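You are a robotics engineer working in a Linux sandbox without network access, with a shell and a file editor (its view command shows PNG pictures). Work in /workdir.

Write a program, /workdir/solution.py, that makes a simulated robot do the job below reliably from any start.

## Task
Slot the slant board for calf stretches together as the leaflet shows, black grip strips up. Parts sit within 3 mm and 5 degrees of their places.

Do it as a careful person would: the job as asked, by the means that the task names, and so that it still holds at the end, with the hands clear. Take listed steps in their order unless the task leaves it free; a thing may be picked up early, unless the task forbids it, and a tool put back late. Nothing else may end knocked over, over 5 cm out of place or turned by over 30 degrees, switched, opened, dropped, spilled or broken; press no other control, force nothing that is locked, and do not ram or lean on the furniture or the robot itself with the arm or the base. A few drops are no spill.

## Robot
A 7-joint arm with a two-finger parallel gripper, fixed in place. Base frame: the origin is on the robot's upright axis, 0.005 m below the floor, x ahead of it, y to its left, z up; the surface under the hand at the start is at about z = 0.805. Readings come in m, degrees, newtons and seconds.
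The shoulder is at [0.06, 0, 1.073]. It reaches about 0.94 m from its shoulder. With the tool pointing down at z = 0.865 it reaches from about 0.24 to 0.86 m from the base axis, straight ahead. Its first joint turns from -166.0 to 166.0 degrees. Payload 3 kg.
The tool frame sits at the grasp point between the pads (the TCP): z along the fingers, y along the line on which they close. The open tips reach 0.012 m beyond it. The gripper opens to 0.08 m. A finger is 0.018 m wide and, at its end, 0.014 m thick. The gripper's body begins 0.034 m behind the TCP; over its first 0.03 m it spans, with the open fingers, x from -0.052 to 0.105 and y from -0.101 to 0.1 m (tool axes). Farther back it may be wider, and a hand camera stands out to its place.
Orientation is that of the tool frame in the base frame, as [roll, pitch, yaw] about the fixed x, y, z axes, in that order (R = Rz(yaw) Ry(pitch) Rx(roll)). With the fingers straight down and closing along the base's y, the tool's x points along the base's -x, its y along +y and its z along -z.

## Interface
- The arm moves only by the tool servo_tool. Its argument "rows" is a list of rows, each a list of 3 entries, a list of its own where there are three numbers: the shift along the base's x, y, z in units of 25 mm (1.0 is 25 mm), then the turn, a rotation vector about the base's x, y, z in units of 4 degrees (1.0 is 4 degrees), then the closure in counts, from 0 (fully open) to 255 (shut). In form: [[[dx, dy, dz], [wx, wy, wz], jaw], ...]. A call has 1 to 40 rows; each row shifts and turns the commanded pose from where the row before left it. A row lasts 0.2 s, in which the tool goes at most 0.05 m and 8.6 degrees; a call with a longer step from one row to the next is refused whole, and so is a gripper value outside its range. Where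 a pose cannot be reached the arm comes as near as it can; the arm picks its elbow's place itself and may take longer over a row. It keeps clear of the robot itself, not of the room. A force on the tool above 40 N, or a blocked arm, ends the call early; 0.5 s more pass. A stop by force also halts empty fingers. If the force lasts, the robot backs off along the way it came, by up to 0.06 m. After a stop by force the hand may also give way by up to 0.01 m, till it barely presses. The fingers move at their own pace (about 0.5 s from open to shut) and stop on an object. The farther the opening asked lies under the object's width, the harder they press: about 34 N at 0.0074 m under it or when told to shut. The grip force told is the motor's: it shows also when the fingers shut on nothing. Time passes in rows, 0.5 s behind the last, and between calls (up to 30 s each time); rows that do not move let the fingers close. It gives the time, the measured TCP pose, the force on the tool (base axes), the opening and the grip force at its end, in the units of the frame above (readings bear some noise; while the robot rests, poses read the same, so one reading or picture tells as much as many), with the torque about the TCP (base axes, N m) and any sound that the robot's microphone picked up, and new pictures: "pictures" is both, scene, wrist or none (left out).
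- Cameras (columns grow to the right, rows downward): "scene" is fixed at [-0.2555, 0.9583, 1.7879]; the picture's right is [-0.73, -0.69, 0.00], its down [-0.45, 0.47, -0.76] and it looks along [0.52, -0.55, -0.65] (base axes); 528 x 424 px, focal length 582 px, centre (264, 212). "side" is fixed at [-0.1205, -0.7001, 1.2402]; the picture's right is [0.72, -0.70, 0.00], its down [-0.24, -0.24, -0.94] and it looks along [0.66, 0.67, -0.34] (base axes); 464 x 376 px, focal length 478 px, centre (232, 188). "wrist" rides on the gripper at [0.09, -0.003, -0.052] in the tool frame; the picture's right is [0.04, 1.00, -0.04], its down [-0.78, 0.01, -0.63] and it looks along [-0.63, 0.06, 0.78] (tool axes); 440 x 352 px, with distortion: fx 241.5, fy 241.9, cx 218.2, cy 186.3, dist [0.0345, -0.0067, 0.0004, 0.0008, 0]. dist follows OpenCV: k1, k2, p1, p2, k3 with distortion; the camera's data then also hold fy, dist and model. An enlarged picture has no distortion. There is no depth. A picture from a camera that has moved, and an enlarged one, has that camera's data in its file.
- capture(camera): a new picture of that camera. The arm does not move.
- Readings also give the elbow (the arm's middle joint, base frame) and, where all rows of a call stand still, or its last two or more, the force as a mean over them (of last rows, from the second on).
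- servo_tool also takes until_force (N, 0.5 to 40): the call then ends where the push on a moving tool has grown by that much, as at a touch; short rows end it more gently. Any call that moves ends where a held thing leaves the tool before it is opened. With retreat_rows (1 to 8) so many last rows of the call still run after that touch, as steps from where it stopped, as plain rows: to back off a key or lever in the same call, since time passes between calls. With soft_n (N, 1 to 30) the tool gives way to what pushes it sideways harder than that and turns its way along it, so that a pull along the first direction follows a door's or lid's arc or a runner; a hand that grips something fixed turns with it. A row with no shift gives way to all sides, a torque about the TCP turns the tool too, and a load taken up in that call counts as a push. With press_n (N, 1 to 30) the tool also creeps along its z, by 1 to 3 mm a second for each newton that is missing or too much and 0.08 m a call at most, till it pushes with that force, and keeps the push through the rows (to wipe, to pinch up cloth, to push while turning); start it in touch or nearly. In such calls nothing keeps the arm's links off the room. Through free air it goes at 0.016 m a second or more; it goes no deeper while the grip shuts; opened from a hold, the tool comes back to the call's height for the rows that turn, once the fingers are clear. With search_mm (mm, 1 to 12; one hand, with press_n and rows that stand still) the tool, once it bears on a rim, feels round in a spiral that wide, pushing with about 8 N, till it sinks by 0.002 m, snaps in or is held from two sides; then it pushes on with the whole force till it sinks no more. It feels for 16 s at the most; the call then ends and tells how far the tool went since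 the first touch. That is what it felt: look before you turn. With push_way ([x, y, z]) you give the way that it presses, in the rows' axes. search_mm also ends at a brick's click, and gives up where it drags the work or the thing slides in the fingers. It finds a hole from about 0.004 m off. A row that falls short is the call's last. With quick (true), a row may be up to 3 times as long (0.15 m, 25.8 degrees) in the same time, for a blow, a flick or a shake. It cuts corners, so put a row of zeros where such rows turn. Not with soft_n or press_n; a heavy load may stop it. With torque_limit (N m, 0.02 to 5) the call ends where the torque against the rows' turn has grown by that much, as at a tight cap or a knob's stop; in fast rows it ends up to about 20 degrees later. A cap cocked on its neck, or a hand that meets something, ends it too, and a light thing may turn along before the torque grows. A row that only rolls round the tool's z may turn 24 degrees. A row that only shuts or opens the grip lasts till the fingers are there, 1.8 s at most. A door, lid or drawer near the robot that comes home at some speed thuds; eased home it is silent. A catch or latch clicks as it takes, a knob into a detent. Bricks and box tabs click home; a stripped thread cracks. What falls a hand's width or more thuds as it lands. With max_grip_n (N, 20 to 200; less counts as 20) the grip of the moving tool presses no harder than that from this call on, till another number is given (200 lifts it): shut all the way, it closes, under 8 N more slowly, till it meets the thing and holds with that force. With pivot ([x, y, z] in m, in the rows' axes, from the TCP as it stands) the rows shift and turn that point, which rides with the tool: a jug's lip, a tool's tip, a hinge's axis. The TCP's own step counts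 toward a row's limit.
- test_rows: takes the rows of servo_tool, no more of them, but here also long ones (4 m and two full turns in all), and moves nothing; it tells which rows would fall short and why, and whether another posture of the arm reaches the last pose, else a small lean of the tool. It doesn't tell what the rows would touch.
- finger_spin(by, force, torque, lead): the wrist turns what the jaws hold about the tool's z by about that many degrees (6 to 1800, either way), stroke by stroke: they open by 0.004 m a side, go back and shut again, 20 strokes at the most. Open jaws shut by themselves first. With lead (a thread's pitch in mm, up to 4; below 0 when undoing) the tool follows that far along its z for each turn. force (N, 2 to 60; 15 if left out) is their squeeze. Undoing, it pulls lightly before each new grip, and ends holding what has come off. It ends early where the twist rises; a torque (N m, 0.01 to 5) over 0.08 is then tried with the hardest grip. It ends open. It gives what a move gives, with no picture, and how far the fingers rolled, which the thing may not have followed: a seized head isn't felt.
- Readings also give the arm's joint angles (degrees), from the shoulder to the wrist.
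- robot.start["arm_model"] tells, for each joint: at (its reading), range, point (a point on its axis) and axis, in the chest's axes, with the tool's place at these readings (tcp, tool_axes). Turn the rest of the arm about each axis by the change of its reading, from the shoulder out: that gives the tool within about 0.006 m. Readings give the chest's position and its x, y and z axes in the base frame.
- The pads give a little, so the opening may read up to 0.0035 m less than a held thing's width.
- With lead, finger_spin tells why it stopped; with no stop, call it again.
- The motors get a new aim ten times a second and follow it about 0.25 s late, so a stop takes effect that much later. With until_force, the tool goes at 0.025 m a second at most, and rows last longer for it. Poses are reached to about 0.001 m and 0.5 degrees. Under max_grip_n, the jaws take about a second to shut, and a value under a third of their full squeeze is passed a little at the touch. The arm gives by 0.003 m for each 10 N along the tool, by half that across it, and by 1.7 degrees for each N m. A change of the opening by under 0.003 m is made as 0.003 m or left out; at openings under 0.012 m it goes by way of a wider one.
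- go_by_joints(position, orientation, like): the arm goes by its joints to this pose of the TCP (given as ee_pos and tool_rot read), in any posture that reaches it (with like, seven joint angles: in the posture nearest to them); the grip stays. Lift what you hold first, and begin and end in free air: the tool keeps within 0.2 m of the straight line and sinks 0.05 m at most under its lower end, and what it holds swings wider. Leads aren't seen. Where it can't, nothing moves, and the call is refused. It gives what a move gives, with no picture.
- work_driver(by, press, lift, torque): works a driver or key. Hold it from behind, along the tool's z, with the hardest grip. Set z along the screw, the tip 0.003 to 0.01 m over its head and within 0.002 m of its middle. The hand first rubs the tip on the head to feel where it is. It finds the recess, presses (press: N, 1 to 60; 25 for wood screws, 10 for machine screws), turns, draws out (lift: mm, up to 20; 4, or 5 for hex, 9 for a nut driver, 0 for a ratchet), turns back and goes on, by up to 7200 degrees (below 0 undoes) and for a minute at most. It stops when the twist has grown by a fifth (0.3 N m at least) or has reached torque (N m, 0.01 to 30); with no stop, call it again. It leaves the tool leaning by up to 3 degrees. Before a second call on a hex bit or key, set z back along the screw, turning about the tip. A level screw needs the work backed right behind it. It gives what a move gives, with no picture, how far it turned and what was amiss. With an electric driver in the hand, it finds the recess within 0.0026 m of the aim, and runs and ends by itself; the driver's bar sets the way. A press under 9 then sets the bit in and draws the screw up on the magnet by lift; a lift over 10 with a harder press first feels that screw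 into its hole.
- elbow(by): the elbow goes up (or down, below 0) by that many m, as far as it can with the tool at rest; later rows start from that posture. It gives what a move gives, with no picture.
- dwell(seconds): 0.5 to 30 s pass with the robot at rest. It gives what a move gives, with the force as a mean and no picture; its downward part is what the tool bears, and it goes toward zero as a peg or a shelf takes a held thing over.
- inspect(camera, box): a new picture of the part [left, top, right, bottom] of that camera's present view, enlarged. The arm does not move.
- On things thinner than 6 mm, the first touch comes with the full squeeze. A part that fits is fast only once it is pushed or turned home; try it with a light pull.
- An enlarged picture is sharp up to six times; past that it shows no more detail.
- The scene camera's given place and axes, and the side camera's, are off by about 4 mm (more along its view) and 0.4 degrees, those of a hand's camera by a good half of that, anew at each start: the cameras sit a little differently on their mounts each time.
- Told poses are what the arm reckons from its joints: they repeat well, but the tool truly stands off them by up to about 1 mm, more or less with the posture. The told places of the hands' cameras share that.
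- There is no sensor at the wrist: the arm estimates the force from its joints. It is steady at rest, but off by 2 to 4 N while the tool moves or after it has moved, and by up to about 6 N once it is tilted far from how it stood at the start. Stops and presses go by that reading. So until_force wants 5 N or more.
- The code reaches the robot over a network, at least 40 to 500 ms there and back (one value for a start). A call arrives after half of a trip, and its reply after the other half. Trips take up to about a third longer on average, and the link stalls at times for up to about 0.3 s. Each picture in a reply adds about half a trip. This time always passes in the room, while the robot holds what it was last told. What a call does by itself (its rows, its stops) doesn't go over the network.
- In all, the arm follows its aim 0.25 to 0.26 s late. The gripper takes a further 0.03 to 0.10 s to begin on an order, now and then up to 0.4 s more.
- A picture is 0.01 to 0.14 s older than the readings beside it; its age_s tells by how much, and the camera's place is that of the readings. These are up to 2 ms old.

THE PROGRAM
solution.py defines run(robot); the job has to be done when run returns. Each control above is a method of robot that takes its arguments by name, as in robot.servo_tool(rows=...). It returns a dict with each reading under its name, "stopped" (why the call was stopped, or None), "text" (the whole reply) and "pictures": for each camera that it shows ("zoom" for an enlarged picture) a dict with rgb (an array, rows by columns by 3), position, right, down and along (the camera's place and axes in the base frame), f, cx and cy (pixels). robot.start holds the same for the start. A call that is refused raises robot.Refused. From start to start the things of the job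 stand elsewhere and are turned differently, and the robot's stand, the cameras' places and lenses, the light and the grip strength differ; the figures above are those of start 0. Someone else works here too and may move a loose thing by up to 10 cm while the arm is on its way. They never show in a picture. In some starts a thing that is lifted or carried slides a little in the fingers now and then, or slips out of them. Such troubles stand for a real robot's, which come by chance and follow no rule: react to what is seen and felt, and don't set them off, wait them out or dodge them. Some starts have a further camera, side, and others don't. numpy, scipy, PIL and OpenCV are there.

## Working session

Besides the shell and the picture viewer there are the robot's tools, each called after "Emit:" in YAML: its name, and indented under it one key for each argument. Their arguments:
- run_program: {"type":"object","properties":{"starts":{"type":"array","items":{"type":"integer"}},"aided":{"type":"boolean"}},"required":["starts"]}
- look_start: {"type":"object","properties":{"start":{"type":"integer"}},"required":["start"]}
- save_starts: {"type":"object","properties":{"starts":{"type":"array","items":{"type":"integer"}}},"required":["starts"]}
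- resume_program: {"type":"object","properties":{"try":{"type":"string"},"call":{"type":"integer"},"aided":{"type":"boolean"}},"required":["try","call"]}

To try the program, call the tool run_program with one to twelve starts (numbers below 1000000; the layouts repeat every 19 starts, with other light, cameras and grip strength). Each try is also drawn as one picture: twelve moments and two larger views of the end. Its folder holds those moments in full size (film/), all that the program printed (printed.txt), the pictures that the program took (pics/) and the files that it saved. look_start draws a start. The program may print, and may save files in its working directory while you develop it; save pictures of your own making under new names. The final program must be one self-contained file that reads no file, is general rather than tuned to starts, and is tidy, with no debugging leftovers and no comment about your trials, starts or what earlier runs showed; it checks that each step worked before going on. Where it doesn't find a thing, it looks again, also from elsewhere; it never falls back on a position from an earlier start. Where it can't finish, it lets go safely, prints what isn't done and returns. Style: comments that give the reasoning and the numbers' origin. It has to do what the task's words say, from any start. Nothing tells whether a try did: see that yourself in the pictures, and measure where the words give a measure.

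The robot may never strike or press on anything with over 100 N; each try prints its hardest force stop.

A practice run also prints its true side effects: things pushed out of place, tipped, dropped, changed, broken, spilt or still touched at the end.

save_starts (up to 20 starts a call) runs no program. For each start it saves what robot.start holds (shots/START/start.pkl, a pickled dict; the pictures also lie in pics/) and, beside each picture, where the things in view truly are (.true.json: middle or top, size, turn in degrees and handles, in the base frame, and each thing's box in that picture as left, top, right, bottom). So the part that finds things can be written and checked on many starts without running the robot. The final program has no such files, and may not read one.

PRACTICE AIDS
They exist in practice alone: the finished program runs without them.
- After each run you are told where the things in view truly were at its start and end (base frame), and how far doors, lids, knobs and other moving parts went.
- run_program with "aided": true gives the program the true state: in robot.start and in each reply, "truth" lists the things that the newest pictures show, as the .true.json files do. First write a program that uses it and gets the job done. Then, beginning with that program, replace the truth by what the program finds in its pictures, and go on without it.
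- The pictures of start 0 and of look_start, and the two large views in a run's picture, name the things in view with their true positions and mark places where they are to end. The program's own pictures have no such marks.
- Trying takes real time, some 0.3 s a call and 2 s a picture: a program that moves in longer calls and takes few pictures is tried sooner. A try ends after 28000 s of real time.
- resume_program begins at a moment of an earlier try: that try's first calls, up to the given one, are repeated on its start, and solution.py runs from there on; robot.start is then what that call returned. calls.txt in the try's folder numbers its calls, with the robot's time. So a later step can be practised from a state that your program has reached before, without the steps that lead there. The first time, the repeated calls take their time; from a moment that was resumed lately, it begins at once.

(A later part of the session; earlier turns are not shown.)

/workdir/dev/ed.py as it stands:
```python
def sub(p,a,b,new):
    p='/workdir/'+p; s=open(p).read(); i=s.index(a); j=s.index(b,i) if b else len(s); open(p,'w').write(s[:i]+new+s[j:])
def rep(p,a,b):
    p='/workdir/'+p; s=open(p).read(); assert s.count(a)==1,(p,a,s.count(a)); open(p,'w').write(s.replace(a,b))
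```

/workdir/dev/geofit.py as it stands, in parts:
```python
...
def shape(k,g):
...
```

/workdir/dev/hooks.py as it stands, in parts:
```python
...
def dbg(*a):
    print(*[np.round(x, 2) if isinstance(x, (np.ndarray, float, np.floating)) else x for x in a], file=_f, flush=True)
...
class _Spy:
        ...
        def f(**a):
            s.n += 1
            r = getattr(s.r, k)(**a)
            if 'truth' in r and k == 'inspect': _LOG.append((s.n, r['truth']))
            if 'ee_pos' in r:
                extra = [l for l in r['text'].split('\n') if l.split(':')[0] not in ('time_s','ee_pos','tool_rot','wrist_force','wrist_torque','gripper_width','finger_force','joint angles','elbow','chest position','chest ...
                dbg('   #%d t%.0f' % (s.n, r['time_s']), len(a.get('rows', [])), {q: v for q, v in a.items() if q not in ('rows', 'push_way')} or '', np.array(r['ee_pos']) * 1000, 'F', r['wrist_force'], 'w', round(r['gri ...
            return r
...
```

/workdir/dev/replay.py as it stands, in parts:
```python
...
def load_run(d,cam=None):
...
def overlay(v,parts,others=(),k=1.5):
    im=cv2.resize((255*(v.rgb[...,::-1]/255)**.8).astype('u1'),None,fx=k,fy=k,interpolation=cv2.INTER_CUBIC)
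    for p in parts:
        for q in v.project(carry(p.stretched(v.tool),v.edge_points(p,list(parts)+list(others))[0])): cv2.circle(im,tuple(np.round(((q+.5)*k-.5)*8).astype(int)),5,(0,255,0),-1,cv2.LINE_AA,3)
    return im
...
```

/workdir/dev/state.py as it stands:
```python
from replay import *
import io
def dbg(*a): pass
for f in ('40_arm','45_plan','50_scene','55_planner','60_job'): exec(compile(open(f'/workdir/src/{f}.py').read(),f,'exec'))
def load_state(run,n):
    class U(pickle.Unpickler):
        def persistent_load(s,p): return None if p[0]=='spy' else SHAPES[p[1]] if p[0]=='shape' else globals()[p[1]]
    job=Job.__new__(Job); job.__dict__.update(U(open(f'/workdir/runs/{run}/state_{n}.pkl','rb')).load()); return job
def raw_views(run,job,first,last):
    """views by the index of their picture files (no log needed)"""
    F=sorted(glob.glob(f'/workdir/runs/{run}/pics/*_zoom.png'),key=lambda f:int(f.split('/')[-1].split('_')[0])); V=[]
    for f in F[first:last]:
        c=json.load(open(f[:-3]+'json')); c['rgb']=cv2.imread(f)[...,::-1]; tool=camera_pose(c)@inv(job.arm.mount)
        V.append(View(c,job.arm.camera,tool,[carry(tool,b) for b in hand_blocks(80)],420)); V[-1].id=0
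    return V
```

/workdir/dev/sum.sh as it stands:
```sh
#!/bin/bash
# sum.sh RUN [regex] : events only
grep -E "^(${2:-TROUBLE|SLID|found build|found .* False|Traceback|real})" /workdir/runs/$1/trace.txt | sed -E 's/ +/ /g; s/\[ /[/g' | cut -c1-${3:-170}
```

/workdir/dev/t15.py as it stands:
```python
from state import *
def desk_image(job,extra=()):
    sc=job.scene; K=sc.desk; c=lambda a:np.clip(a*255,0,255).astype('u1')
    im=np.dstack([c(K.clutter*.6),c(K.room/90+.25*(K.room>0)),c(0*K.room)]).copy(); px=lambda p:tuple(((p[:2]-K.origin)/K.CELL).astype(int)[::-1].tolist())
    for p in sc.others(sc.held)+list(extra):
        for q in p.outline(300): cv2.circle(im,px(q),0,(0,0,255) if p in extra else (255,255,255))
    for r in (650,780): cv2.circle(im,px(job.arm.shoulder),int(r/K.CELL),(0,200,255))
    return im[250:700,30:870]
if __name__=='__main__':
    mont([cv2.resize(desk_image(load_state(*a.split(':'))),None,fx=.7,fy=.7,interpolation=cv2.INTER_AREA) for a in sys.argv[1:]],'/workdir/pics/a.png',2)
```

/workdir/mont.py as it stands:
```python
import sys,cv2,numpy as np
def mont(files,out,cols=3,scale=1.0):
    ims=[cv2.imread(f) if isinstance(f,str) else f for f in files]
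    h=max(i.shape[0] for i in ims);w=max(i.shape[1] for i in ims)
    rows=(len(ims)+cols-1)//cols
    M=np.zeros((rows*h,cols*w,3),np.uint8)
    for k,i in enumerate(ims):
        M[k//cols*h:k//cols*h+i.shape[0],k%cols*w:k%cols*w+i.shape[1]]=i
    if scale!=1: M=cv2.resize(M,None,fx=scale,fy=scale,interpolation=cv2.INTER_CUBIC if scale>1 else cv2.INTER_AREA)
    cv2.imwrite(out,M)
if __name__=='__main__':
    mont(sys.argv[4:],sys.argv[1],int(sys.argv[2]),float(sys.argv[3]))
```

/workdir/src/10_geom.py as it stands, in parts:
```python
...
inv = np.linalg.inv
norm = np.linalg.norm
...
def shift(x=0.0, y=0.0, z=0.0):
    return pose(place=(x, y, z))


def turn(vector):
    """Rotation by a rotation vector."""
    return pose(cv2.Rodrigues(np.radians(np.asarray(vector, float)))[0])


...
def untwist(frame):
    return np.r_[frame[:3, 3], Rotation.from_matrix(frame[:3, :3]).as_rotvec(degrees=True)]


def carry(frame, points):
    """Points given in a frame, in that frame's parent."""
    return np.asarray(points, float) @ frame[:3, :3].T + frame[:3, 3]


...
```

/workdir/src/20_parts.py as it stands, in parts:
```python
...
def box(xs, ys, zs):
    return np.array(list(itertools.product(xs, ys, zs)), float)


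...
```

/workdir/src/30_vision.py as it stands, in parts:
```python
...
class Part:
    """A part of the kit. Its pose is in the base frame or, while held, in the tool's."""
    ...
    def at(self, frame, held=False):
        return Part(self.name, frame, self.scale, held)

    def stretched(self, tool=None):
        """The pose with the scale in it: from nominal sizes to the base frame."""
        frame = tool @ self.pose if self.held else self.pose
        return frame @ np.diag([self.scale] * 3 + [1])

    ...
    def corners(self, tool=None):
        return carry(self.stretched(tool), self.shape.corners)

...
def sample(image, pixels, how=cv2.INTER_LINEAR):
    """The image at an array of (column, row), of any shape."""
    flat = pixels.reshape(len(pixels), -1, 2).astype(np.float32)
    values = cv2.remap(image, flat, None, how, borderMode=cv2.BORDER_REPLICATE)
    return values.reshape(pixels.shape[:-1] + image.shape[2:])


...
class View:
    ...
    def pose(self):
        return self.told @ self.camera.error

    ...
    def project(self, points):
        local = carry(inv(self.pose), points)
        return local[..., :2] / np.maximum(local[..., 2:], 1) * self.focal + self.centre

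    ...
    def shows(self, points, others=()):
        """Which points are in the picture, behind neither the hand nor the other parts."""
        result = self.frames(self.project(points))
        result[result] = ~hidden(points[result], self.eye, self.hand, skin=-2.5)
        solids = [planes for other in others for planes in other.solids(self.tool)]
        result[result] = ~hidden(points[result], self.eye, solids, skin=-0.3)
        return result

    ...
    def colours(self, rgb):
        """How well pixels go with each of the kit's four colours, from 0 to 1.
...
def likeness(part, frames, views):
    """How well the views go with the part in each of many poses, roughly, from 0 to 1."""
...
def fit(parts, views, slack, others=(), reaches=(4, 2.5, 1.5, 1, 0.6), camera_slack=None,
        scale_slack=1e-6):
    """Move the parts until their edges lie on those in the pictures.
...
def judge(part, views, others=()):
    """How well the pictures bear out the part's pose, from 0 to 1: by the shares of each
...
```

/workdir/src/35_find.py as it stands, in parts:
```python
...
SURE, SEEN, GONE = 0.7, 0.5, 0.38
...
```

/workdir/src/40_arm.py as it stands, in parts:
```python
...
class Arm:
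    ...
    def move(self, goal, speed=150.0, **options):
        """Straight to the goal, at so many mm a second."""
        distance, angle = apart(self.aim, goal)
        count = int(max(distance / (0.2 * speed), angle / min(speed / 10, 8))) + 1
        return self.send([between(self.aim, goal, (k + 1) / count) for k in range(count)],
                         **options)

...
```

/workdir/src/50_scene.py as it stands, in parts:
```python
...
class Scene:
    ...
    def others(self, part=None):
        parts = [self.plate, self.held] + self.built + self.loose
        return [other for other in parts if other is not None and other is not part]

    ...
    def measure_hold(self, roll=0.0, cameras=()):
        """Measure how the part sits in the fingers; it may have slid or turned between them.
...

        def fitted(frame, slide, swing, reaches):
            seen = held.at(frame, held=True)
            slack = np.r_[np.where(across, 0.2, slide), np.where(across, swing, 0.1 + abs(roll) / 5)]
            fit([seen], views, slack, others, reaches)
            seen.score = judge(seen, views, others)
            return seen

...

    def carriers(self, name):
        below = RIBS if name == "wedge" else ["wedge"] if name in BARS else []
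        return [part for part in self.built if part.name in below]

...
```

```bash
cd /workdir; for s in 21 32; do echo == $s; dev/sum.sh 018_start$s 'TROUBLE|SLID|hold|grip|=====|lowered|track|build' 150 | head -32; done
```

```text
== 21
===== tall rib 0 32 cpu 5
track tall rib 0.89 [0.44 0.27 -0.52 0.04 -0.35 -0.01] [58, 60]
grip tall rib [0. 0. 13. 0. 0. 0.] roll 0 w 12.77 28.77 166.87 [16.4 637.99 898.94 15.97 -0.12 0.31 0. ] None
track tall rib 0.89 [-0.04 0. -0.01 0.01 0.03 -0.01] [62]
===== tall rib 0 held 65 cpu 32
hold 0.88 [0.88] [-0.32 0.09 -0.36 -0.03 0.11 0.02] [67]
build 0.97 [-0.15 -0.21 0.17 0. 0. -0. ] [69, 71]
hold 0.92 [0.77, 0.91, 0.92] [-0.35 0.29 0.64 -0.03 0.13 0. ] [74, 75, 76]
lowered [-0.75 -0.16 0.31 -0.75 -0.13 0.12] aim 0.21 stop 0.0 0.0
===== tall rib 0 84 cpu 32
build 0.87 [-0.2 -0.02 -0.08 -0. 0. -0.04] [86, 88]
===== low rib 1 88 cpu 32
track low rib 0.83 [0.09 0.43 0.41 0.32 -0.29 0.14] [90, 92]
grip low rib [0. 0. 13. 0. 0. 0.] roll 0 w 12.77 28.77 183.87 [22.52 622.56 857.66 9.86 -0.01 0.14 0. ] None
track low rib 0.91 [0.09 0. -0.01 0.01 0.02 -0. ] [94]
===== low rib 1 held 97 cpu 33
hold 0.0 [0.0] [-0.09 0.05 -0.06 -0.01 -0. 0.01] [99]
SLID 0.52 [1.55 -0.01 -5.39 -0. 16.09 -0. ]
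SLID 0.64 [6.39 0. -4.02 0. 17.37 0. ]
SLID 0.72 [1.02 0.03 -0.75 0.02 -176.97 0. ]
TROUBLE the low rib can't be put in the way it is held
===== low rib 1 held 100 cpu 37
hold 0.16 [0.16] [0.21 -0.01 -0.28 0. -0.13 0. ] [102]
SLID 0.54 [-0.86 0.07 10.78 -0. -3.61 0.02]
SLID 0.64 [1.81 0.06 11.8 0. -1.92 0.02]
SLID 0.87 [0.98 -0.1 -0.72 0.03 176.24 -0.02]
TROUBLE the low rib has turned in the fingers
===== low rib 1 held 103 cpu 44
hold 0.86 [0.86] [0.01 0.1 0.07 -0.02 -0.09 0.02] [105]
lowered [-0.26 -0.12 -0.15] [0.47 0.4 0.56]
===== low rib 1 110 cpu 44
track low rib 0.93 [-0.11 -0.12 0.25 -0.02 0.06 -0.12] [112, 114]
== 32
===== tall rib 0 33 cpu 5
track tall rib 0.94 [-0.28 -0.3 -0.95 -0.23 -0.38 -0. ] [59, 61]
grip tall rib [0. 0. 13. 0. 0. 0.] roll 0 w 12.69 28.69 171.43 [9.23 634.71 892.06 31.94 -0.02 0.07 0. ] None
track tall rib 0.8 [0.21 -0.07 -0.04 0.01 -0.01 0.01] [63]
===== tall rib 0 held 66 cpu 32
hold 0.0 [0.0] [0.17 0.04 -0.04 -0.02 -0.06 0.01] [68]
SLID 0.55 [-0.34 0.01 0.68 0. 61.8 0. ]
TROUBLE the tall rib can't be put in the way it is held
===== tall rib 0 held 69 cpu 36
hold 0.34 [0.34] [-0.03 0. 0. -0. -0. 0. ] [71]
SLID 0.54 [-0.97 -0. -0.68 -0. 37.56 -0. ]
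SLID 0.6 [1.32 0. 8.21 -0. 110.52 -0. ]
TROUBLE the tall rib has turned in the fingers
===== tall rib 0 held 72 cpu 45
hold 0.34 [0.34] [-0.09 0. -0. -0. -0. -0. ] [75]
SLID 0.55 [2.05 0. 0.27 -0. 6.45 0. ]
SLID 0.62 [-10.42 -0. -4.6 0. -8.3 -0. ]
lowered [0.4 -1.13 0.13] [4.25 1.96 59.94]
TROUBLE the desk is not where the tall rib was to be set down
===== tall rib 0 held 79 cpu 51
hold 0.45 [0.45] [0.12 0.01 0.06 -0. 0.03 -0. ] [81]
SLID 0.58 [-1.43 0.02 0.31 -0. -10.93 0.01]
lowered [0.2 -0.74 0.1 ] [2.96 1.54 57.51]
TROUBLE the desk is not where the tall rib was to be set down
===== tall rib 0 held 85 cpu 56
hold 0.29 [0.29] [0. 0. -0.04 -0. -0.02 -0. ] [87]
SLID 0.52 [-9.36 -0. -7.03 0. 2.74 -0. ]
SLID 0.62 [-2.7 0.01 3.63 -0. 12.82 0. ]
SLID 0.86 [1.81 -0.1 -8.83 -0.03 -166.4 0.03]
TROUBLE the tall rib has turned in the fingers
===== tall rib 0 held 88 cpu 61
hold 0.75 [0.75] [0.15 0.07 0.26 -0.03 0.03 0.01] [90]
```

```bash
cd /workdir/dev && cat show.py; python3 show.py 018_start21 3 0.8 67 99 102 && cp ../pics/a.png ../pics/b.png && python3 show.py 018_start32 3 0.8 68 71 90 && python3 -c "
import cv2,numpy as np
a,b=cv2.imread('/workdir/pics/b.png'),cv2.imread('/workdir/pics/a.png'); w=min(a.shape[1],b.shape[1]); cv2.imwrite('/workdir/pics/a.png',np.r_[a[:,:w],b[:,:w]])"; grep -E "#(6[3-8]) " ../runs/018_start32/trace.txt | cut -c1-220
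```

```text
import sys,pickle,cv2,numpy as np,glob
sys.path.insert(0,'/workdir')
from mont import mont
d=glob.glob(f'/workdir/runs/{sys.argv[1]}')[0]; L=pickle.load(open(d+'/log.pkl','rb')); cols=int(sys.argv[2]); k=float(sys.argv[3]); ims=[]; F=sorted(glob.glob(d+'/pics/*_zoom.png'),key=lambda f:int(f.split('/')[-1].split('_')[0]))
for a in sys.argv[4:]:
    n=abs(int(a)); im=cv2.imread(F[[v[0] for v in L['views']].index(n)]); im=(255*(im/255.)**.8).astype('u1'); im=cv2.resize(im,None,fx=k,fy=k,interpolation=cv2.INTER_CUBIC if k>1 else cv2.INTER_AREA)
    for name,held,P,s,sc,px in L['ov'].get(int(a),[]):
        for p in px.astype('f4'): cv2.circle(im,tuple(np.round(((p+.5)*k-.5)*8).astype(int)),5,(0,255,0) if sc>.5 else (0,0,255),-1,cv2.LINE_AA,3)
    cv2.putText(im,str(n),(3,14),0,.5,(0,255,255)); ims.append(im)
mont(ims,'/workdir/pics/a.png',cols)
   #64 t148 10 {'until_force': 9} [686.  101.4 892.5] F [-1.6, 0.2, 1.2] w 28.2 0.1 q [ 41  32 -34 107  24  48 -47] lag [-0.3 -0.4  0.5] [-0.2  0.2 -0.1]
   #65 t149 2  [686.  101.5 892.8] F [-1.6, 0.4, 1.8] w 12.8 25.2 q [ 41  32 -34 107  24  48 -47] lag [-0.3 -0.3  0.8] [-0.2  0.2 -0.1]
   #66 t151 3  [685.8 101.7 922.4] F [-0.8, 0.9, -2.0] w 12.8 25.3 q [ 42  29 -36 106  21  50 -45] lag [-0.5 -0.1  0.4] [-0.2  0.2  0. ]
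   #67 t154 12  [ 569.5  271.3 1077.2] F [0.6, 1.3, -1.1] w 12.8 25.7 q [ 63   6 -36 111   4  64 -19] lag [-0.4  0.2  0.1] [0.1 0.1 0.1]
```

View /workdir/pics/a.png

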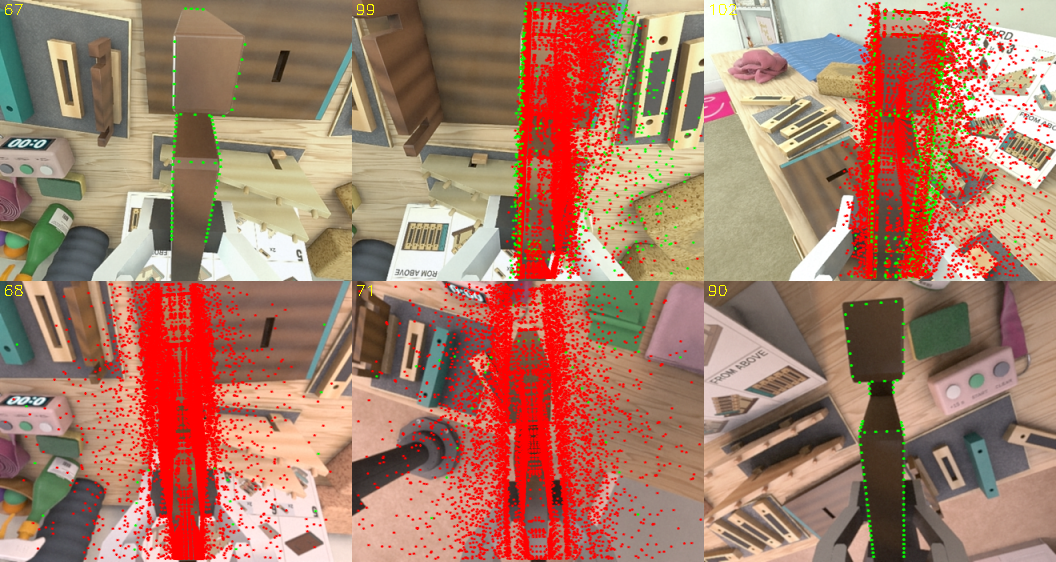

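```bash
cd /workdir/dev && python3 show.py 018_start21 2 0.8 -99 -102 && cp ../pics/a.png ../pics/b.png && python3 show.py 018_start32 2 0.8 -68 -71 && python3 -c "
import cv2,numpy as np
a,b=cv2.imread('/workdir/pics/b.png'),cv2.imread('/workdir/pics/a.png'); cv2.imwrite('/workdir/pics/a.png',np.concatenate([a,b],1))"; cd ..; for r in runs/018_* runs/015_*; do echo $r $(grep -E "^(grip|hold|SLID)" $r/trace.txt | awk '/^grip/{printf " %s:", substr($2,1,1)} /^hold/{printf "%d,", $2*100} /^SLID/{printf "S%d,", $2*100}' | cut -c1-200); done
```

```text
runs/018_start12 t:87,92, l:87,83, w:88,89, w:76,89, s:68,S79, h:86,81,85,76,70,66,S77, s:81,81, s:84,69, s:84,83, s:84,80, s:84,79,
runs/018_start15 t:0,S52,67,S85, l:0,S51,S57,28,S81, w:6,S50,S57,S70,16,S63, w:84,60,S76, h: h:42,S51,66,S73, s: s:42,S51,85, s:56,S65,80, s:42,S51,82, s:70,S75,73, s:48,S60,41,S52,S68,S77,76, s:44,S51,62,
runs/018_start18 t:81,62,S70, l:68,S85,65,S78, w:90,79, w:92,87, h:87,80, s:89,79, s:85,70, s:87,70, s:83,73, s:86,74,
runs/018_start21 t:88,92, l:0,S52,S64,S72,16,S54,S64,S87,86, l:17,S50,S59,S67,52,S61,S67,S75,64,S70,67,S73, l:79,86,88,91,
runs/018_start22 t:91,93, l:81,88, w:91,90, w:94,94, h:93,88, s:70,91, s:81,81, s:84,85, s:82,83, s:84,83,
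runs/018_start25 t:87,89, l:84,91, w:75,85, w:95,90, s:90, h:86,79, s:84,77, s:84,82, s:85,85, s:84,84, s:80,87,
runs/018_start26 t:89,86, l:88,87, w:89,89, w:92,90, h:93,89, s: s:77,86, s:72,85, s:71,91, s:69,S78,89, s:77,83,
runs/018_start30 t:28,68, l:86,87, w:88,74, w:35,S56,28,S83, h:56,79, s:86,84, s:84,83, s:55,84, s: s:78,79,
runs/018_start32 t:0,S55,34,S54,S60,34,S55,S62,45,S57,28,S52,S62,S86,75, t:22,S51,S65,37,S56,62,S73,57,S64,S71,62,S67,
runs/015_start14 t:87,83, l:85,88, w:91,89, w:87,89, s:73, h:82,76, s:83,85, s:86,79, s:84,81, s:83,85, s:84,79,
runs/015_start16 t:80,88, l:87,91, w:87,86, w:87,92, s:73, h:88,88, s:85,93, s:28,S91,93, s:79,86, s: s:88,84, s:82,77,
runs/015_start4 t:81,77, l:80,77, w:91,75, w:88,73, s:86, h:77,92, s:84,74, s:62,85, s:72,86, s: s:76,79, s:80,74,
```

View /workdir/pics/a.png

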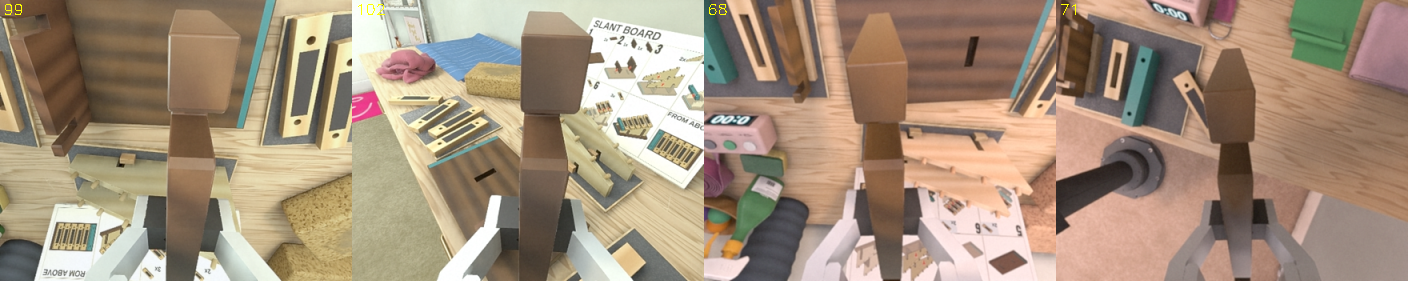

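```bash
cd /workdir && dev/sum.sh 018_start15 'TROUBLE|SLID|hold|plate |touch' 130 | head -24; dev/sum.sh 018_start32 'plate |touch|camera' 150; cat dev/replay.py
```

```text
plate [0.72, 0.89, 0.97, 0.96, 0.92, 0.86, 0.91] [558.87 37.99 818.3 -0. -0. -98.13] 93.05 [0.92 -2.36 5.08 -0.02 -0.34 -0.03]
touch -1.2 [-2.4 0.6 4.6]
plate 0.91 [558.94 38.02 819.08 -0.01 -0.02 -98.15] 93.16 [1.03 -1.63 4.13 0.04 -0.37 -0.01]
hold 0.0 [0.0] [-0.09 -0.06 0.39 0.02 -0.06 -0.01] [67]
SLID 0.52 [2.09 0.15 -3.11 0.04 -1.84 0.02]
hold 0.67 [0.78, 0.77, 0.52] [-1.58 -0.23 -2.77 0.07 -0.74 -0.02] [74, 75, 76]
SLID 0.85 [-2.81 0.46 3.5 0.08 1.51 0.02]
hold 0.0 [0.0] [-0.14 -0.08 0.17 0.01 -0.1 -0.01] [97]
SLID 0.51 [-5.75 0.12 0.57 0.02 -6.43 0.02]
SLID 0.58 [-9.06 0.06 -5. 0.01 -15.44 0.01]
hold 0.28 [0.47, 0.21, 0.19] [0.15 0. -0.07 0.13 0.29 0. ] [104, 105, 106]
SLID 0.81 [9.31 0.4 2.9 0.29 15.88 0.3 ]
hold 0.06 [0.06] [-0.02 -0.12 0.03 0.05 -0.03 -0.03] [127]
SLID 0.5 [-9.58 -0.01 9.38 -0. -2.31 -0.01]
SLID 0.58 [7.5 0.01 0.21 0. 16.77 -0. ]
SLID 0.7 [-7.27 -0.03 5.15 -0.01 16.54 -0.01]
hold 0.16 [0.38, 0.19, 0.12] [-0.47 -0.02 -0.22 0.01 0.02 -0.01] [134, 135, 136]
SLID 0.63 [8.91 -0.6 -4.06 -0.07 -16.69 -0.11]
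hold 0.84 [0.84] [-0.03 -0.13 0.23 0.05 -0.1 -0.03] [165]
hold 0.6 [0.82, 0.89, 0.31] [-0.54 -0.12 -0.92 0.01 0.05 0.01] [172, 173, 174]
SLID 0.76 [-2.95 -0.45 0.69 -0.05 0.08 -0.09]
TROUBLE the heel bar is not where it was seen
hold 0.42 [0.42] [-0.39 0.08 0.51 0. 0.18 -0.02] [219]
SLID 0.51 [1.21 0.07 -2. 0. -0.4 0.02]
plate [0.86, 0.9, 0.96, 0.96, 0.94, 0.95, 0.9] [506.65 334.88 812.22 -0.01 -0.01 -45.11] 105.66 [0.11 -1.73 -1.51 -0.1 0.21 -0.28]
touch -0.88 [-1.1 -1.1 4.6]
plate 0.94 [506.7 334.94 812.86 -0.02 -0.03 -45.08] 105.71 [0.08 -1.22 -2.22 -0.07 0.22 -0.31]
camera scene 0.93 [0.6 -0.26 2.4 -0.23 -0.08 0.1 ] 15
camera side 0.91 [0.18 -0.42 3.09 0.09 0.21 -0.02] 16
from tfind import *
def load_run(d,cam=None):
    L=pickle.load(open(d+'/log.pkl','rb')); F=sorted(glob.glob(d+'/pics/*_zoom.png'),key=lambda f:int(f.split('/')[-1].split('_')[0]))
    cams=[Camera() for _ in L['cam']]; cam=cams[0]
    for c,(e,g) in zip(cams,L['cam']): c.error,c.grey=e,g
    class D(dict):
        def __missing__(s,n):
            k=ids.index(n); f=F[k]; c=json.load(open(f[:-3]+'json')); c['rgb']=cv2.imread(f)[...,::-1]; w=L['views'][k]; s[n]=View(c,cams[w[3]] if len(w)>3 else cam,w[1],[carry(w[1],b) for b in hand_blocks(w[2])]); s[n].id=n
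            if len(w)>3: s[n].hand=w[4]
            return s[n]
    ids=[v[0] for v in L['views']]
    return L,D(),ids,cam
def overlay(v,parts,others=(),k=1.5):
    im=cv2.resize((255*(v.rgb[...,::-1]/255)**.8).astype('u1'),None,fx=k,fy=k,interpolation=cv2.INTER_CUBIC)
    for p in parts:
        for q in v.project(carry(p.stretched(v.tool),v.edge_points(p,list(parts)+list(others))[0])): cv2.circle(im,tuple(np.round(((q+.5)*k-.5)*8).astype(int)),5,(0,255,0),-1,cv2.LINE_AA,3)
    return im
np.set_printoptions(suppress=True,linewidth=200,precision=2)
```

```bash
cd /workdir/dev && cat > holds.py <<'E'
# dataset of hold measurements: first step after each pick -> (run, state call, [view ids of each measurement])
from state import *
import re
def holds(run):
    out=[]; fresh=False; cur=None
    for l in open(f'/workdir/runs/{run}/trace.txt'):
        if l.startswith('grip'): fresh=True
        if l.startswith('====='):
            cur=None
            if ' held ' in l and fresh: cur=(run,int(l.split()[-3]),[]); out.append(cur); fresh=False
        if l.startswith('hold') and cur: cur[2].append(eval(l[l.rindex('['):]))
    return [o for o in out if o[2]]
@functools.lru_cache(1)
def runviews(run): return load_run('/workdir/runs/'+run)[1]
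E
cat > t18.py <<'E'
from holds import *
ims=[]
for run,k in (('018_start21',1),('018_start32',0),('018_start15',0),('018_start15',1),('018_start15',2),('018_start30',0)):
    _,n,V=holds(run)[k]; job=load_state(run,n); sc=job.scene; v=runviews(run)[V[0][0]]; h=sc.held
    ims.append(overlay(v,[h],k=.9))
    s=h.at(h.pose,True); fit([s],[v],[3,3,3,.3,2,.3],(),(5,4,3,2,1.5,1,.6)); print(run,h.name,judge(s,[v]),untwist(s.pose@inv(h.pose)),job.arm.mount[:3,3])
mont(ims,'/workdir/pics/a.png',3)
E
python3 t18.py
```

```text
018_start21 low rib 0.91541195 [-0.03 -1.11 -0.11 -0.   -0.06  0.  ] [ 87.2  -3.5 -53. ]
018_start32 tall rib 0.8308642 [ 0.86 -0.98 -0.32 -0.01 -0.47  0.  ] [ 91.    0.7 -48.4]
018_start15 tall rib 0.88377887 [ 0.4   1.    0.69  0.02 -0.58  0.02] [ 83.4  -3.4 -51.4]
018_start15 low rib 0.8363979 [-0.33  0.72 -0.2   0.    0.5   0.03] [ 83.4  -3.4 -51.4]
018_start15 wedge 0.880597 [-0.04  0.86 -1.22  0.01  0.3   0.02] [ 83.4  -3.4 -51.4]
018_start30 tall rib 0.84762913 [ 0.87  0.79 -0.19 -0.02 -0.25  0.04] [ 92.4   2.3 -52.7]
```

View /workdir/pics/a.png

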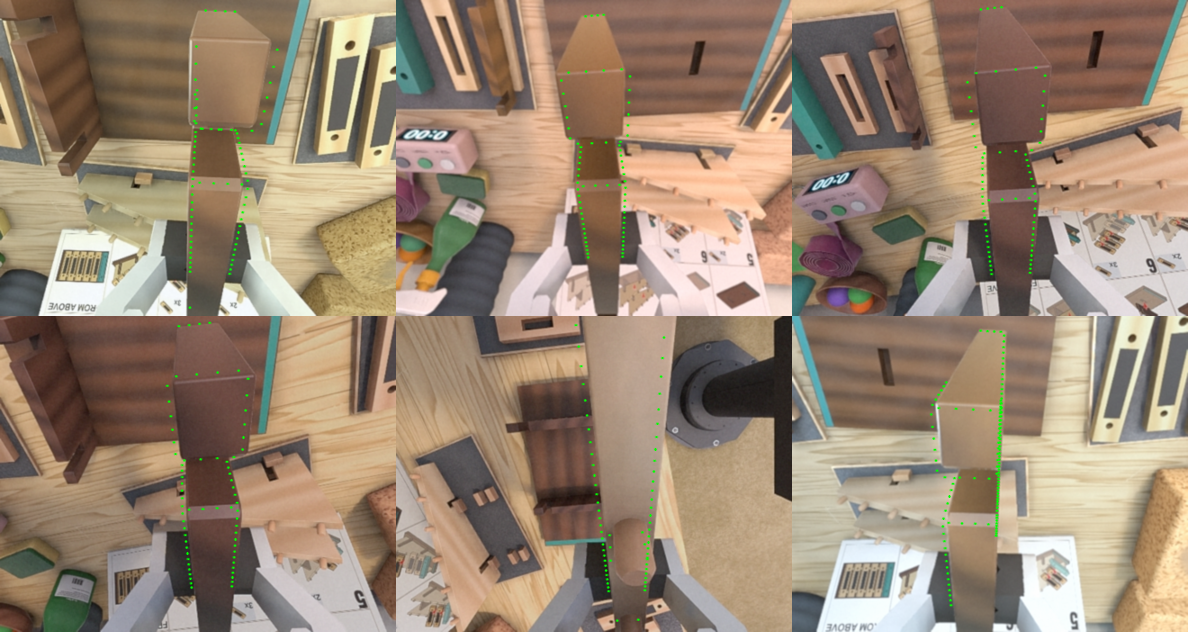

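```bash
cd /workdir/dev && cat > t18.py <<'E'
from holds import *
for run in sys.argv[1:]:
  o=''
  for _,n,V in holds(run):
    job=load_state(run,n); sc=job.scene; D=runviews(run); h=sc.held; ot=sc.others(h); across=abs(h.pose[1,:3])>.7
    s=h.at(h.pose,True); o+=' '+h.name[0]
    for ids in V[:2]:
        vs=[D[i] for i in ids]; b=s.pose
        fit([s],vs,np.r_[np.where(across,1,2),np.where(across,1,.15)],ot,(4,3,2,1.5,1,.6)); u=untwist(s.pose@inv(b)); sc_=judge(s,vs,ot)
        o+='%d/%.1f'%(100*sc_,u[1])+('[%.0f %.0f %.0f]'%(u[0],u[2],u[4]) if norm(u[[0,2,4]])>2 else '')+('!!#%d'%ids[0] if sc_<.62 else '')+','
  print(run[4:],o,flush=True)
E
(python3 t18.py 018_start{12,15,18,21,22,25} > /tmp/a1 2>&1 & python3 t18.py 018_start{26,30,32} 015_start{4,14,16} >/tmp/a2 2>&1; wait); cat /tmp/a1 /tmp/a2
```

```text
start12  t87/-0.2,91/0.4, l87/0.1,83/-0.1, w88/-0.3,89/0.2, w86/0.5,90/-0.8, s67/0.4, h85/0.1,84/-0.2, s83/-0.2,84/0.2, s83/0.2,68/-0.1, s84/0.3,83/-0.4, s83/-0.1,79/-0.2, s84/-0.0,83/-0.1,
start15  t83/1.0,86/-0.2, l83/0.7,89/0.1, w86/0.8,76/-1.8, w85/0.5,69/-1.2[-3 0 0], h66/0.8,84/0.3, s78/0.9,82/-0.2, s62/0.9,79/-0.2, s76/1.0,82/-0.3, s66/0.7,72/0.0, s76/1.1, s82/1.0,73/0.2,
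start18  t86/-0.2,63/0.3, l87/-0.4,67/0.7, w92/-0.5,85/0.7, w90/-0.4,87/-0.1[-2 -0 0], h87/-0.6,76/0.4, s89/-0.3,78/-0.1, s85/-0.3,71/0.1, s86/-0.1,75/0.5, s82/-0.1,71/-0.2, s86/-0.1,69/-0.4,
start21  t88/-0.4,92/-0.2, l91/-1.0, l91/-0.8, l90/-0.5,
start22  t91/0.0,93/-0.0, l81/0.1,88/-0.0, w90/0.1,90/-0.2, w93/0.2,94/-0.5, h91/-0.2,89/0.3, s70/0.1,90/0.4, s80/0.2,81/-0.4, s83/-0.1,85/0.0, s82/0.0,82/0.0, s84/0.2,83/0.1,
start25  t91/0.2,92/0.4, l84/0.1,91/0.2, w78/0.5,88/-0.6, w95/0.2,90/-0.3, s89/0.0, h85/0.1,76/0.0, s83/0.2,77/0.2, s82/0.3,81/0.1, s84/0.3,85/-0.3, s82/0.4,85/0.2, s82/0.1,87/0.2,
start26  t86/-0.1,86/0.4, l87/-0.1,87/0.1, w90/-0.2,88/-0.1, w92/0.1,90/-0.2, h93/0.2,88/-0.4, s81/0.4,84/-0.2, s72/0.0,85/-0.1, s70/0.3,91/-0.2, s71/0.2,88/0.1, s77/0.1,82/0.0,
start30  t83/0.8,67/-0.6, l88/0.3,87/-0.1, w90/0.5,75/-0.9, w87/0.7,88/-0.6, h83/0.7,81/-0.5, s86/0.2,82/0.1, s84/0.5,85/-0.3, s83/0.7,84/-0.7, s77/0.1,77/0.1,
start32  t78/-0.9, t85/-1.0,
start4  t83/-0.4,77/0.0, l80/-0.1,80/-0.2, w91/-0.3,75/0.0[-2 1 0], w89/-0.0,73/0.1[-3 1 0], s92/0.5, h77/-0.2,92/-0.1, s84/-0.3,74/0.2, s61/-0.2!!#315,86/-0.2, s71/-0.4,86/0.2, s77/-0.6,78/0.5, s78/-0.4,74/0.4,
start14  t89/0.2,80/-0.5, l86/-0.0,88/0.0, w92/-0.1,89/0.6, w90/0.1,89/-0.1, s84/-0.3, h82/-0.0,76/0.0, s83/0.4,84/-0.4, s87/-0.4,79/0.4, s83/0.3,82/-0.2, s82/0.1,84/-0.1, s85/0.2,78/0.0,
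start16  t85/0.2,79/-0.4, l87/0.3,91/-0.0, w85/0.2,87/0.1, w85/-0.1,92/0.2, s76/-0.3, h87/0.2,88/0.3, s85/-0.2,92/0.3, s89/0.1[0 4 -0],92/-0.3, s78/0.1,85/-0.2, s88/0.2,83/-0.2, s82/0.4,77/-0.5,
```

```bash
cd /workdir/dev && python3 - <<'E'
from ed import *
sub('src/50_scene.py','        def fitted(frame, slide','    def carriers','''        def fitted(frame, slide, swing):
            seen = held.at(frame, held=True)
            # Across the jaws it can't move, but the hand stands up to 1 mm off its told pose.
            slack = np.r_[np.where(across, 1, slide), np.where(across, swing, 0.15 + abs(roll) / 5)]
            fit([seen], views, slack, others, (5, 3, 2, 1, 0.6))
            seen.score = judge(seen, views, others)
            return seen

        seen = fitted(held.pose, 1.5, 0.8)
        dbg('hold', seen.score, [round(judge(seen, [v], others), 2) for v in views], untwist(inv(held.pose) @ seen.pose), [v.id for v in views])
        if seen.score < SURE and self.cameras and not cameras:
            self.measure_hold(roll, self.cameras)
            return
        slides = box((0, -7, 7), (0, -5, 5, -10, 10, -17, 17, -25, 25), (0, -4, 4, 8, 13, 19))
        for along, pitch, drop in sorted(slides, key=norm) + list(box([0], range(30, 330, 8), [0, 8])):
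            if seen.score > SURE:
                break
            slid = fitted(shift(along, 0, drop) @ turn(pitch * Y) @ held.pose, 5, 5)
            if slid.score > max(seen.score + 0.08, SEEN):
                seen = slid
                dbg('SLID', seen.score, untwist(seen.pose @ inv(held.pose)))
        held.pose = seen.pose

''')
E
cd ..; dev/sum.sh 018_start21 'TROUBLE|hold|grip|=====|lowered|track' 170 | sed -n '25,52p'; echo; dev/sum.sh 018_start30 'TROUBLE|found|grip slat|refresh slat 0.[0-4]' 150 | sed -n '11,40p'
```

```text
grip low rib [0. 0. 13. 0. 0. 0.] roll 0 w 12.77 28.77 37.83 [-9.3 769.12 846.84 -20.83 0. -0.06 0. ] None
track low rib 0.92 [0.09 -0.13 -0. 0.02 0.02 0.01] [116]
===== low rib 1 held 119 cpu 44
hold 0.17 [0.17] [0.11 0.12 -0.18 -0.02 0.05 0.02] [121]
TROUBLE the low rib can't be put in the way it is held
===== low rib 1 held 122 cpu 49
hold 0.52 [0.52] [0.03 -0.05 -0.15 0. -0.03 0.01] [124]
lowered [-0.02 -0.02 -0. ] [0.26 -0.07 25.85]
TROUBLE the desk is not where the low rib was to be set down
===== low rib 1 held 128 cpu 54
hold 0.64 [0.64] [0. -0.02 0.02 0. -0. 0. ] [130]
lowered [0.29 -0.16 -0.29] [0.02 0.02 10.69]
TROUBLE the desk is not where the low rib was to be set down
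===== low rib 1 held 134 cpu 55
hold 0.67 [0.67] [0.03 -0.06 -0.07 0. -0.02 0.01] [136]
lowered [-0.26 0.19 0.2 ] [0.07 0.72 0.44]
===== low rib 1 141 cpu 57
track low rib 0.66 [-0.85 -0.12 -0.46 -0.28 -0.1 0.07] [167, 169]
grip low rib [-43.04 -0. 7.03 -51.12 0. -172.59] roll 0.0 w 12.77 28.77 215.67 [21.31 492.55 923.77 69.01 -53.09 20.46 0. ] (array([858., -44., 829.]), array([0., 0., 1.]
track low rib 0.82 [0.92 -0.38 -0.12 0.12 0.43 -0.01] [171]
===== low rib 1 held 174 cpu 64
hold 0.79 [0.79] [0.34 -0.09 0.24 0.01 0.16 0.03] [176]
lowered [-0.05 -0.24 0.07] [0.69 -0.02 -12.09]
TROUBLE the desk is not where the low rib was to be set down
===== low rib 1 held 181 cpu 64
hold 0.86 [0.86] [0.02 -0.09 -0.21 0.01 -0.08 0.03] [183]
lowered [0.03 0.1 0.12] [0.9 0.02 -11.17]
TROUBLE the desk is not where the low rib was to be set down

found slat False 0.57 0.93 [163.5 559.36 815.46] [0. 0.01 1. ] 34 58
found slat False 0.49 0.22 [-152.09 836. 846.01] [-0.29 -0.81 -0.51] 34 62
found slat False 0.5 0.32 [414.77 851.28 842.47] [-0.23 0.75 0.62] 66 90
found slat False 0.5 0.2 [-145.81 838.1 841.96] [-0.37 -0.78 -0.51] 66 94
grip slat [0. 0. -3. 0. 0. 0.] roll 0 w 35.56 51.56 291.8 [68.69 512.72 826.81 -31.02 -0.01 0.2 0. ] None
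grip slat [0. 0. -3. 0. 0. 0.] roll 0 w 35.56 41.56 275.87 [75.16 528.77 826.73 -29.51 -0.12 0.18 0. ] None
grip slat [0. 0. -3. 0. 0. 180.] roll 0 w 35.56 51.56 236.43 [79.52 568.78 826.16 -32.47 -0.22 0.04 0. ] None
grip slat [0. 0. -3. 0. 0. 180.] roll 0 w 35.56 51.56 89.29 [-7.49 707.93 817.7 56.73 1.31 2.24 0. ] None
TROUBLE the part has slipped out of the fingers
found slat True 0.67 [762.09 -91.36 805.61] 45.68 0.56 385
found slat False 0.49 0.35 [-131.36 836.89 845.12] [-0.41 -0.74 -0.53] 393 417
found slat False 0.5 0.28 [421.14 737.03 953.16] [-0.76 0.35 0.55] 421 445
grip slat [0. 0. -3. 0. 0. 180.] roll 0 w 35.56 51.56 92.14 [-7.4 707.43 817.63 53.3 1.08 1.58 0. ] None
found slat True 0.5 [72.38 599.39 814.98] -168.41 2.74 489
found slat False 0.52 0.29 [973.27 -174.16 809.07] [-0.14 -0.85 0.51] 513 539
found slat False 0.49 0.3 [-88.31 818.31 867.4 ] [-0.28 -0.83 -0.49] 513 544
found slat False 0.49 0.23 [419.79 841.02 848.03] [-0.3 0.72 0.63] 548 572
TROUBLE no slat is to be had
found slat True 0.51 [72.54 599.47 815.01] -168.44 3.79 578
found slat True 0.48 [72.32 600.06 814.93] -168.33 3.08 602
found slat False 0.49 0.18 [-147.55 843.28 836.52] [-0.21 -0.83 -0.52] 602 626
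found slat False 0.53 0.35 [401.34 804.12 907.56] [-0.74 -0.34 -0.58] 630 654
found slat False 0.51 0.12 [8.89 916.78 822.65] [-0.08 -0.93 0.37] 630 658
found slat False 0.5 0.32 [425.92 778.71 903.55] [-0.76 0.32 0.56] 630 662
TROUBLE no slat is to be had
found slat True 0.5 [72.55 599.16 815.83] -168.37 1.04 667
found slat False 0.51 0.25 [416.83 841.9 851.84] [-0.23 0.78 0.59] 715 739
found slat False 0.49 0.0 [1.08 931.75 813.54] [0.12 -0.91 0.4 ] 715 743
TROUBLE no slat is to be had
found slat True 0.48 [72.45 599.49 814.6 ] -168.43 3.93 749
```

```bash
cd /workdir/dev && grep -E "#(17[7-9]|180) " ../runs/018_start21/trace.txt | cut -c1-260; cat > t19.py <<'E'
from t15 import *
L,D,ids,cam=load_run('/workdir/runs/018_start30'); job=load_state('018_start30',sorted(int(f.split('_')[-1][:-4]) for f in glob.glob('/workdir/runs/018_start30/state_*'))[-1]); sc=job.scene
p=Part('slat',shift(72.4,599.4,815+8)@turn(-168.4*Z),sc.scale); V=[D[i] for i in ids if 489<=i<512]; V=[v for v in V if v.shows(p.corners()).mean()>.6]; fit([p],V,3)
print([(round(judge(p,[v]),2),round(likeness(p,p.pose[None],[v])[0]*1.5,2)) for v in V],cam.grey)
v=V[1]; rgb=sample(v.rgb,v.project(carry(p.stretched(),p.shape.patches[:,:3]))[:,None])[:,0]; print(rgb[[0,3,10,12,18,20]].round(), v.colours(rgb)[[3,3,1,1,1,1],[0,3,10,12,18,20]])
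a=cv2.resize(desk_image(load_state('018_start21',174),[load_state('018_start21',174).move.spot]),None,fx=.7,fy=.7,interpolation=cv2.INTER_AREA)
b=cv2.resize(overlay(v,[],k=1),(394,315)); c=cv2.resize(cv2.imread(sorted(glob.glob('/workdir/runs/018_start21/pics/*_zoom.png'),key=lambda f:int(f.split('/')[-1].split('_')[0]))[-1]),(394,315))
cv2.imwrite('/workdir/pics/a.png',np.concatenate([a,c,b],1))
E
python3 t19.py
```

```text
   #177 t363 9  [847.1 -87.2 897.2] F [1.3, -0.4, 0.7] w 12.9 20.8 q [ -11   58   -2   55   38   68 -103] lag [ 0.3 -0.1  0.9] [-0.1 -0.3  0.1]
   #178 t365 8 {'until_force': 8} [847.2 -87.  859.3] F [-0.2, -1.2, 0.7] w 12.9 21.1 q [ -10   62   -4   54   40   67 -105] lag [0.4 0.1 0. ] [-0.  -0.2  0.1]
   #179 t368 13 {'until_force': 6} [847.5 -87.1 839.2] F [-0.8, -0.8, 0.5] w 12.9 21.3 q [ -10   64   -4   53   40   66 -106] lag [ 0.7 -0.  -0.1] [-0.  -0.2  0.1]
   #180 t370 3  [847.5 -87.  839.3] F [-0.7, -0.9, 0.6] w 12.9 21.7 q [ -10   64   -4   53   40   66 -106] lag [0.7 0.1 0. ] [-0.  -0.2  0.1]
[(np.float32(0.83), np.float64(0.32)), (np.float32(0.81), np.float64(0.26)), (np.float32(0.82), np.float64(0.44)), (np.float32(0.81), np.float64(0.33))] 166.14815
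[[ 96.  96.  97.]
 [ 91.  89.  91.]
 [221. 214. 172.]
 [223. 217. 175.]
 [226. 230. 197.]
 [227. 231. 200.]] [1.   1.   0.97 0.92 0.41 0.35]
```

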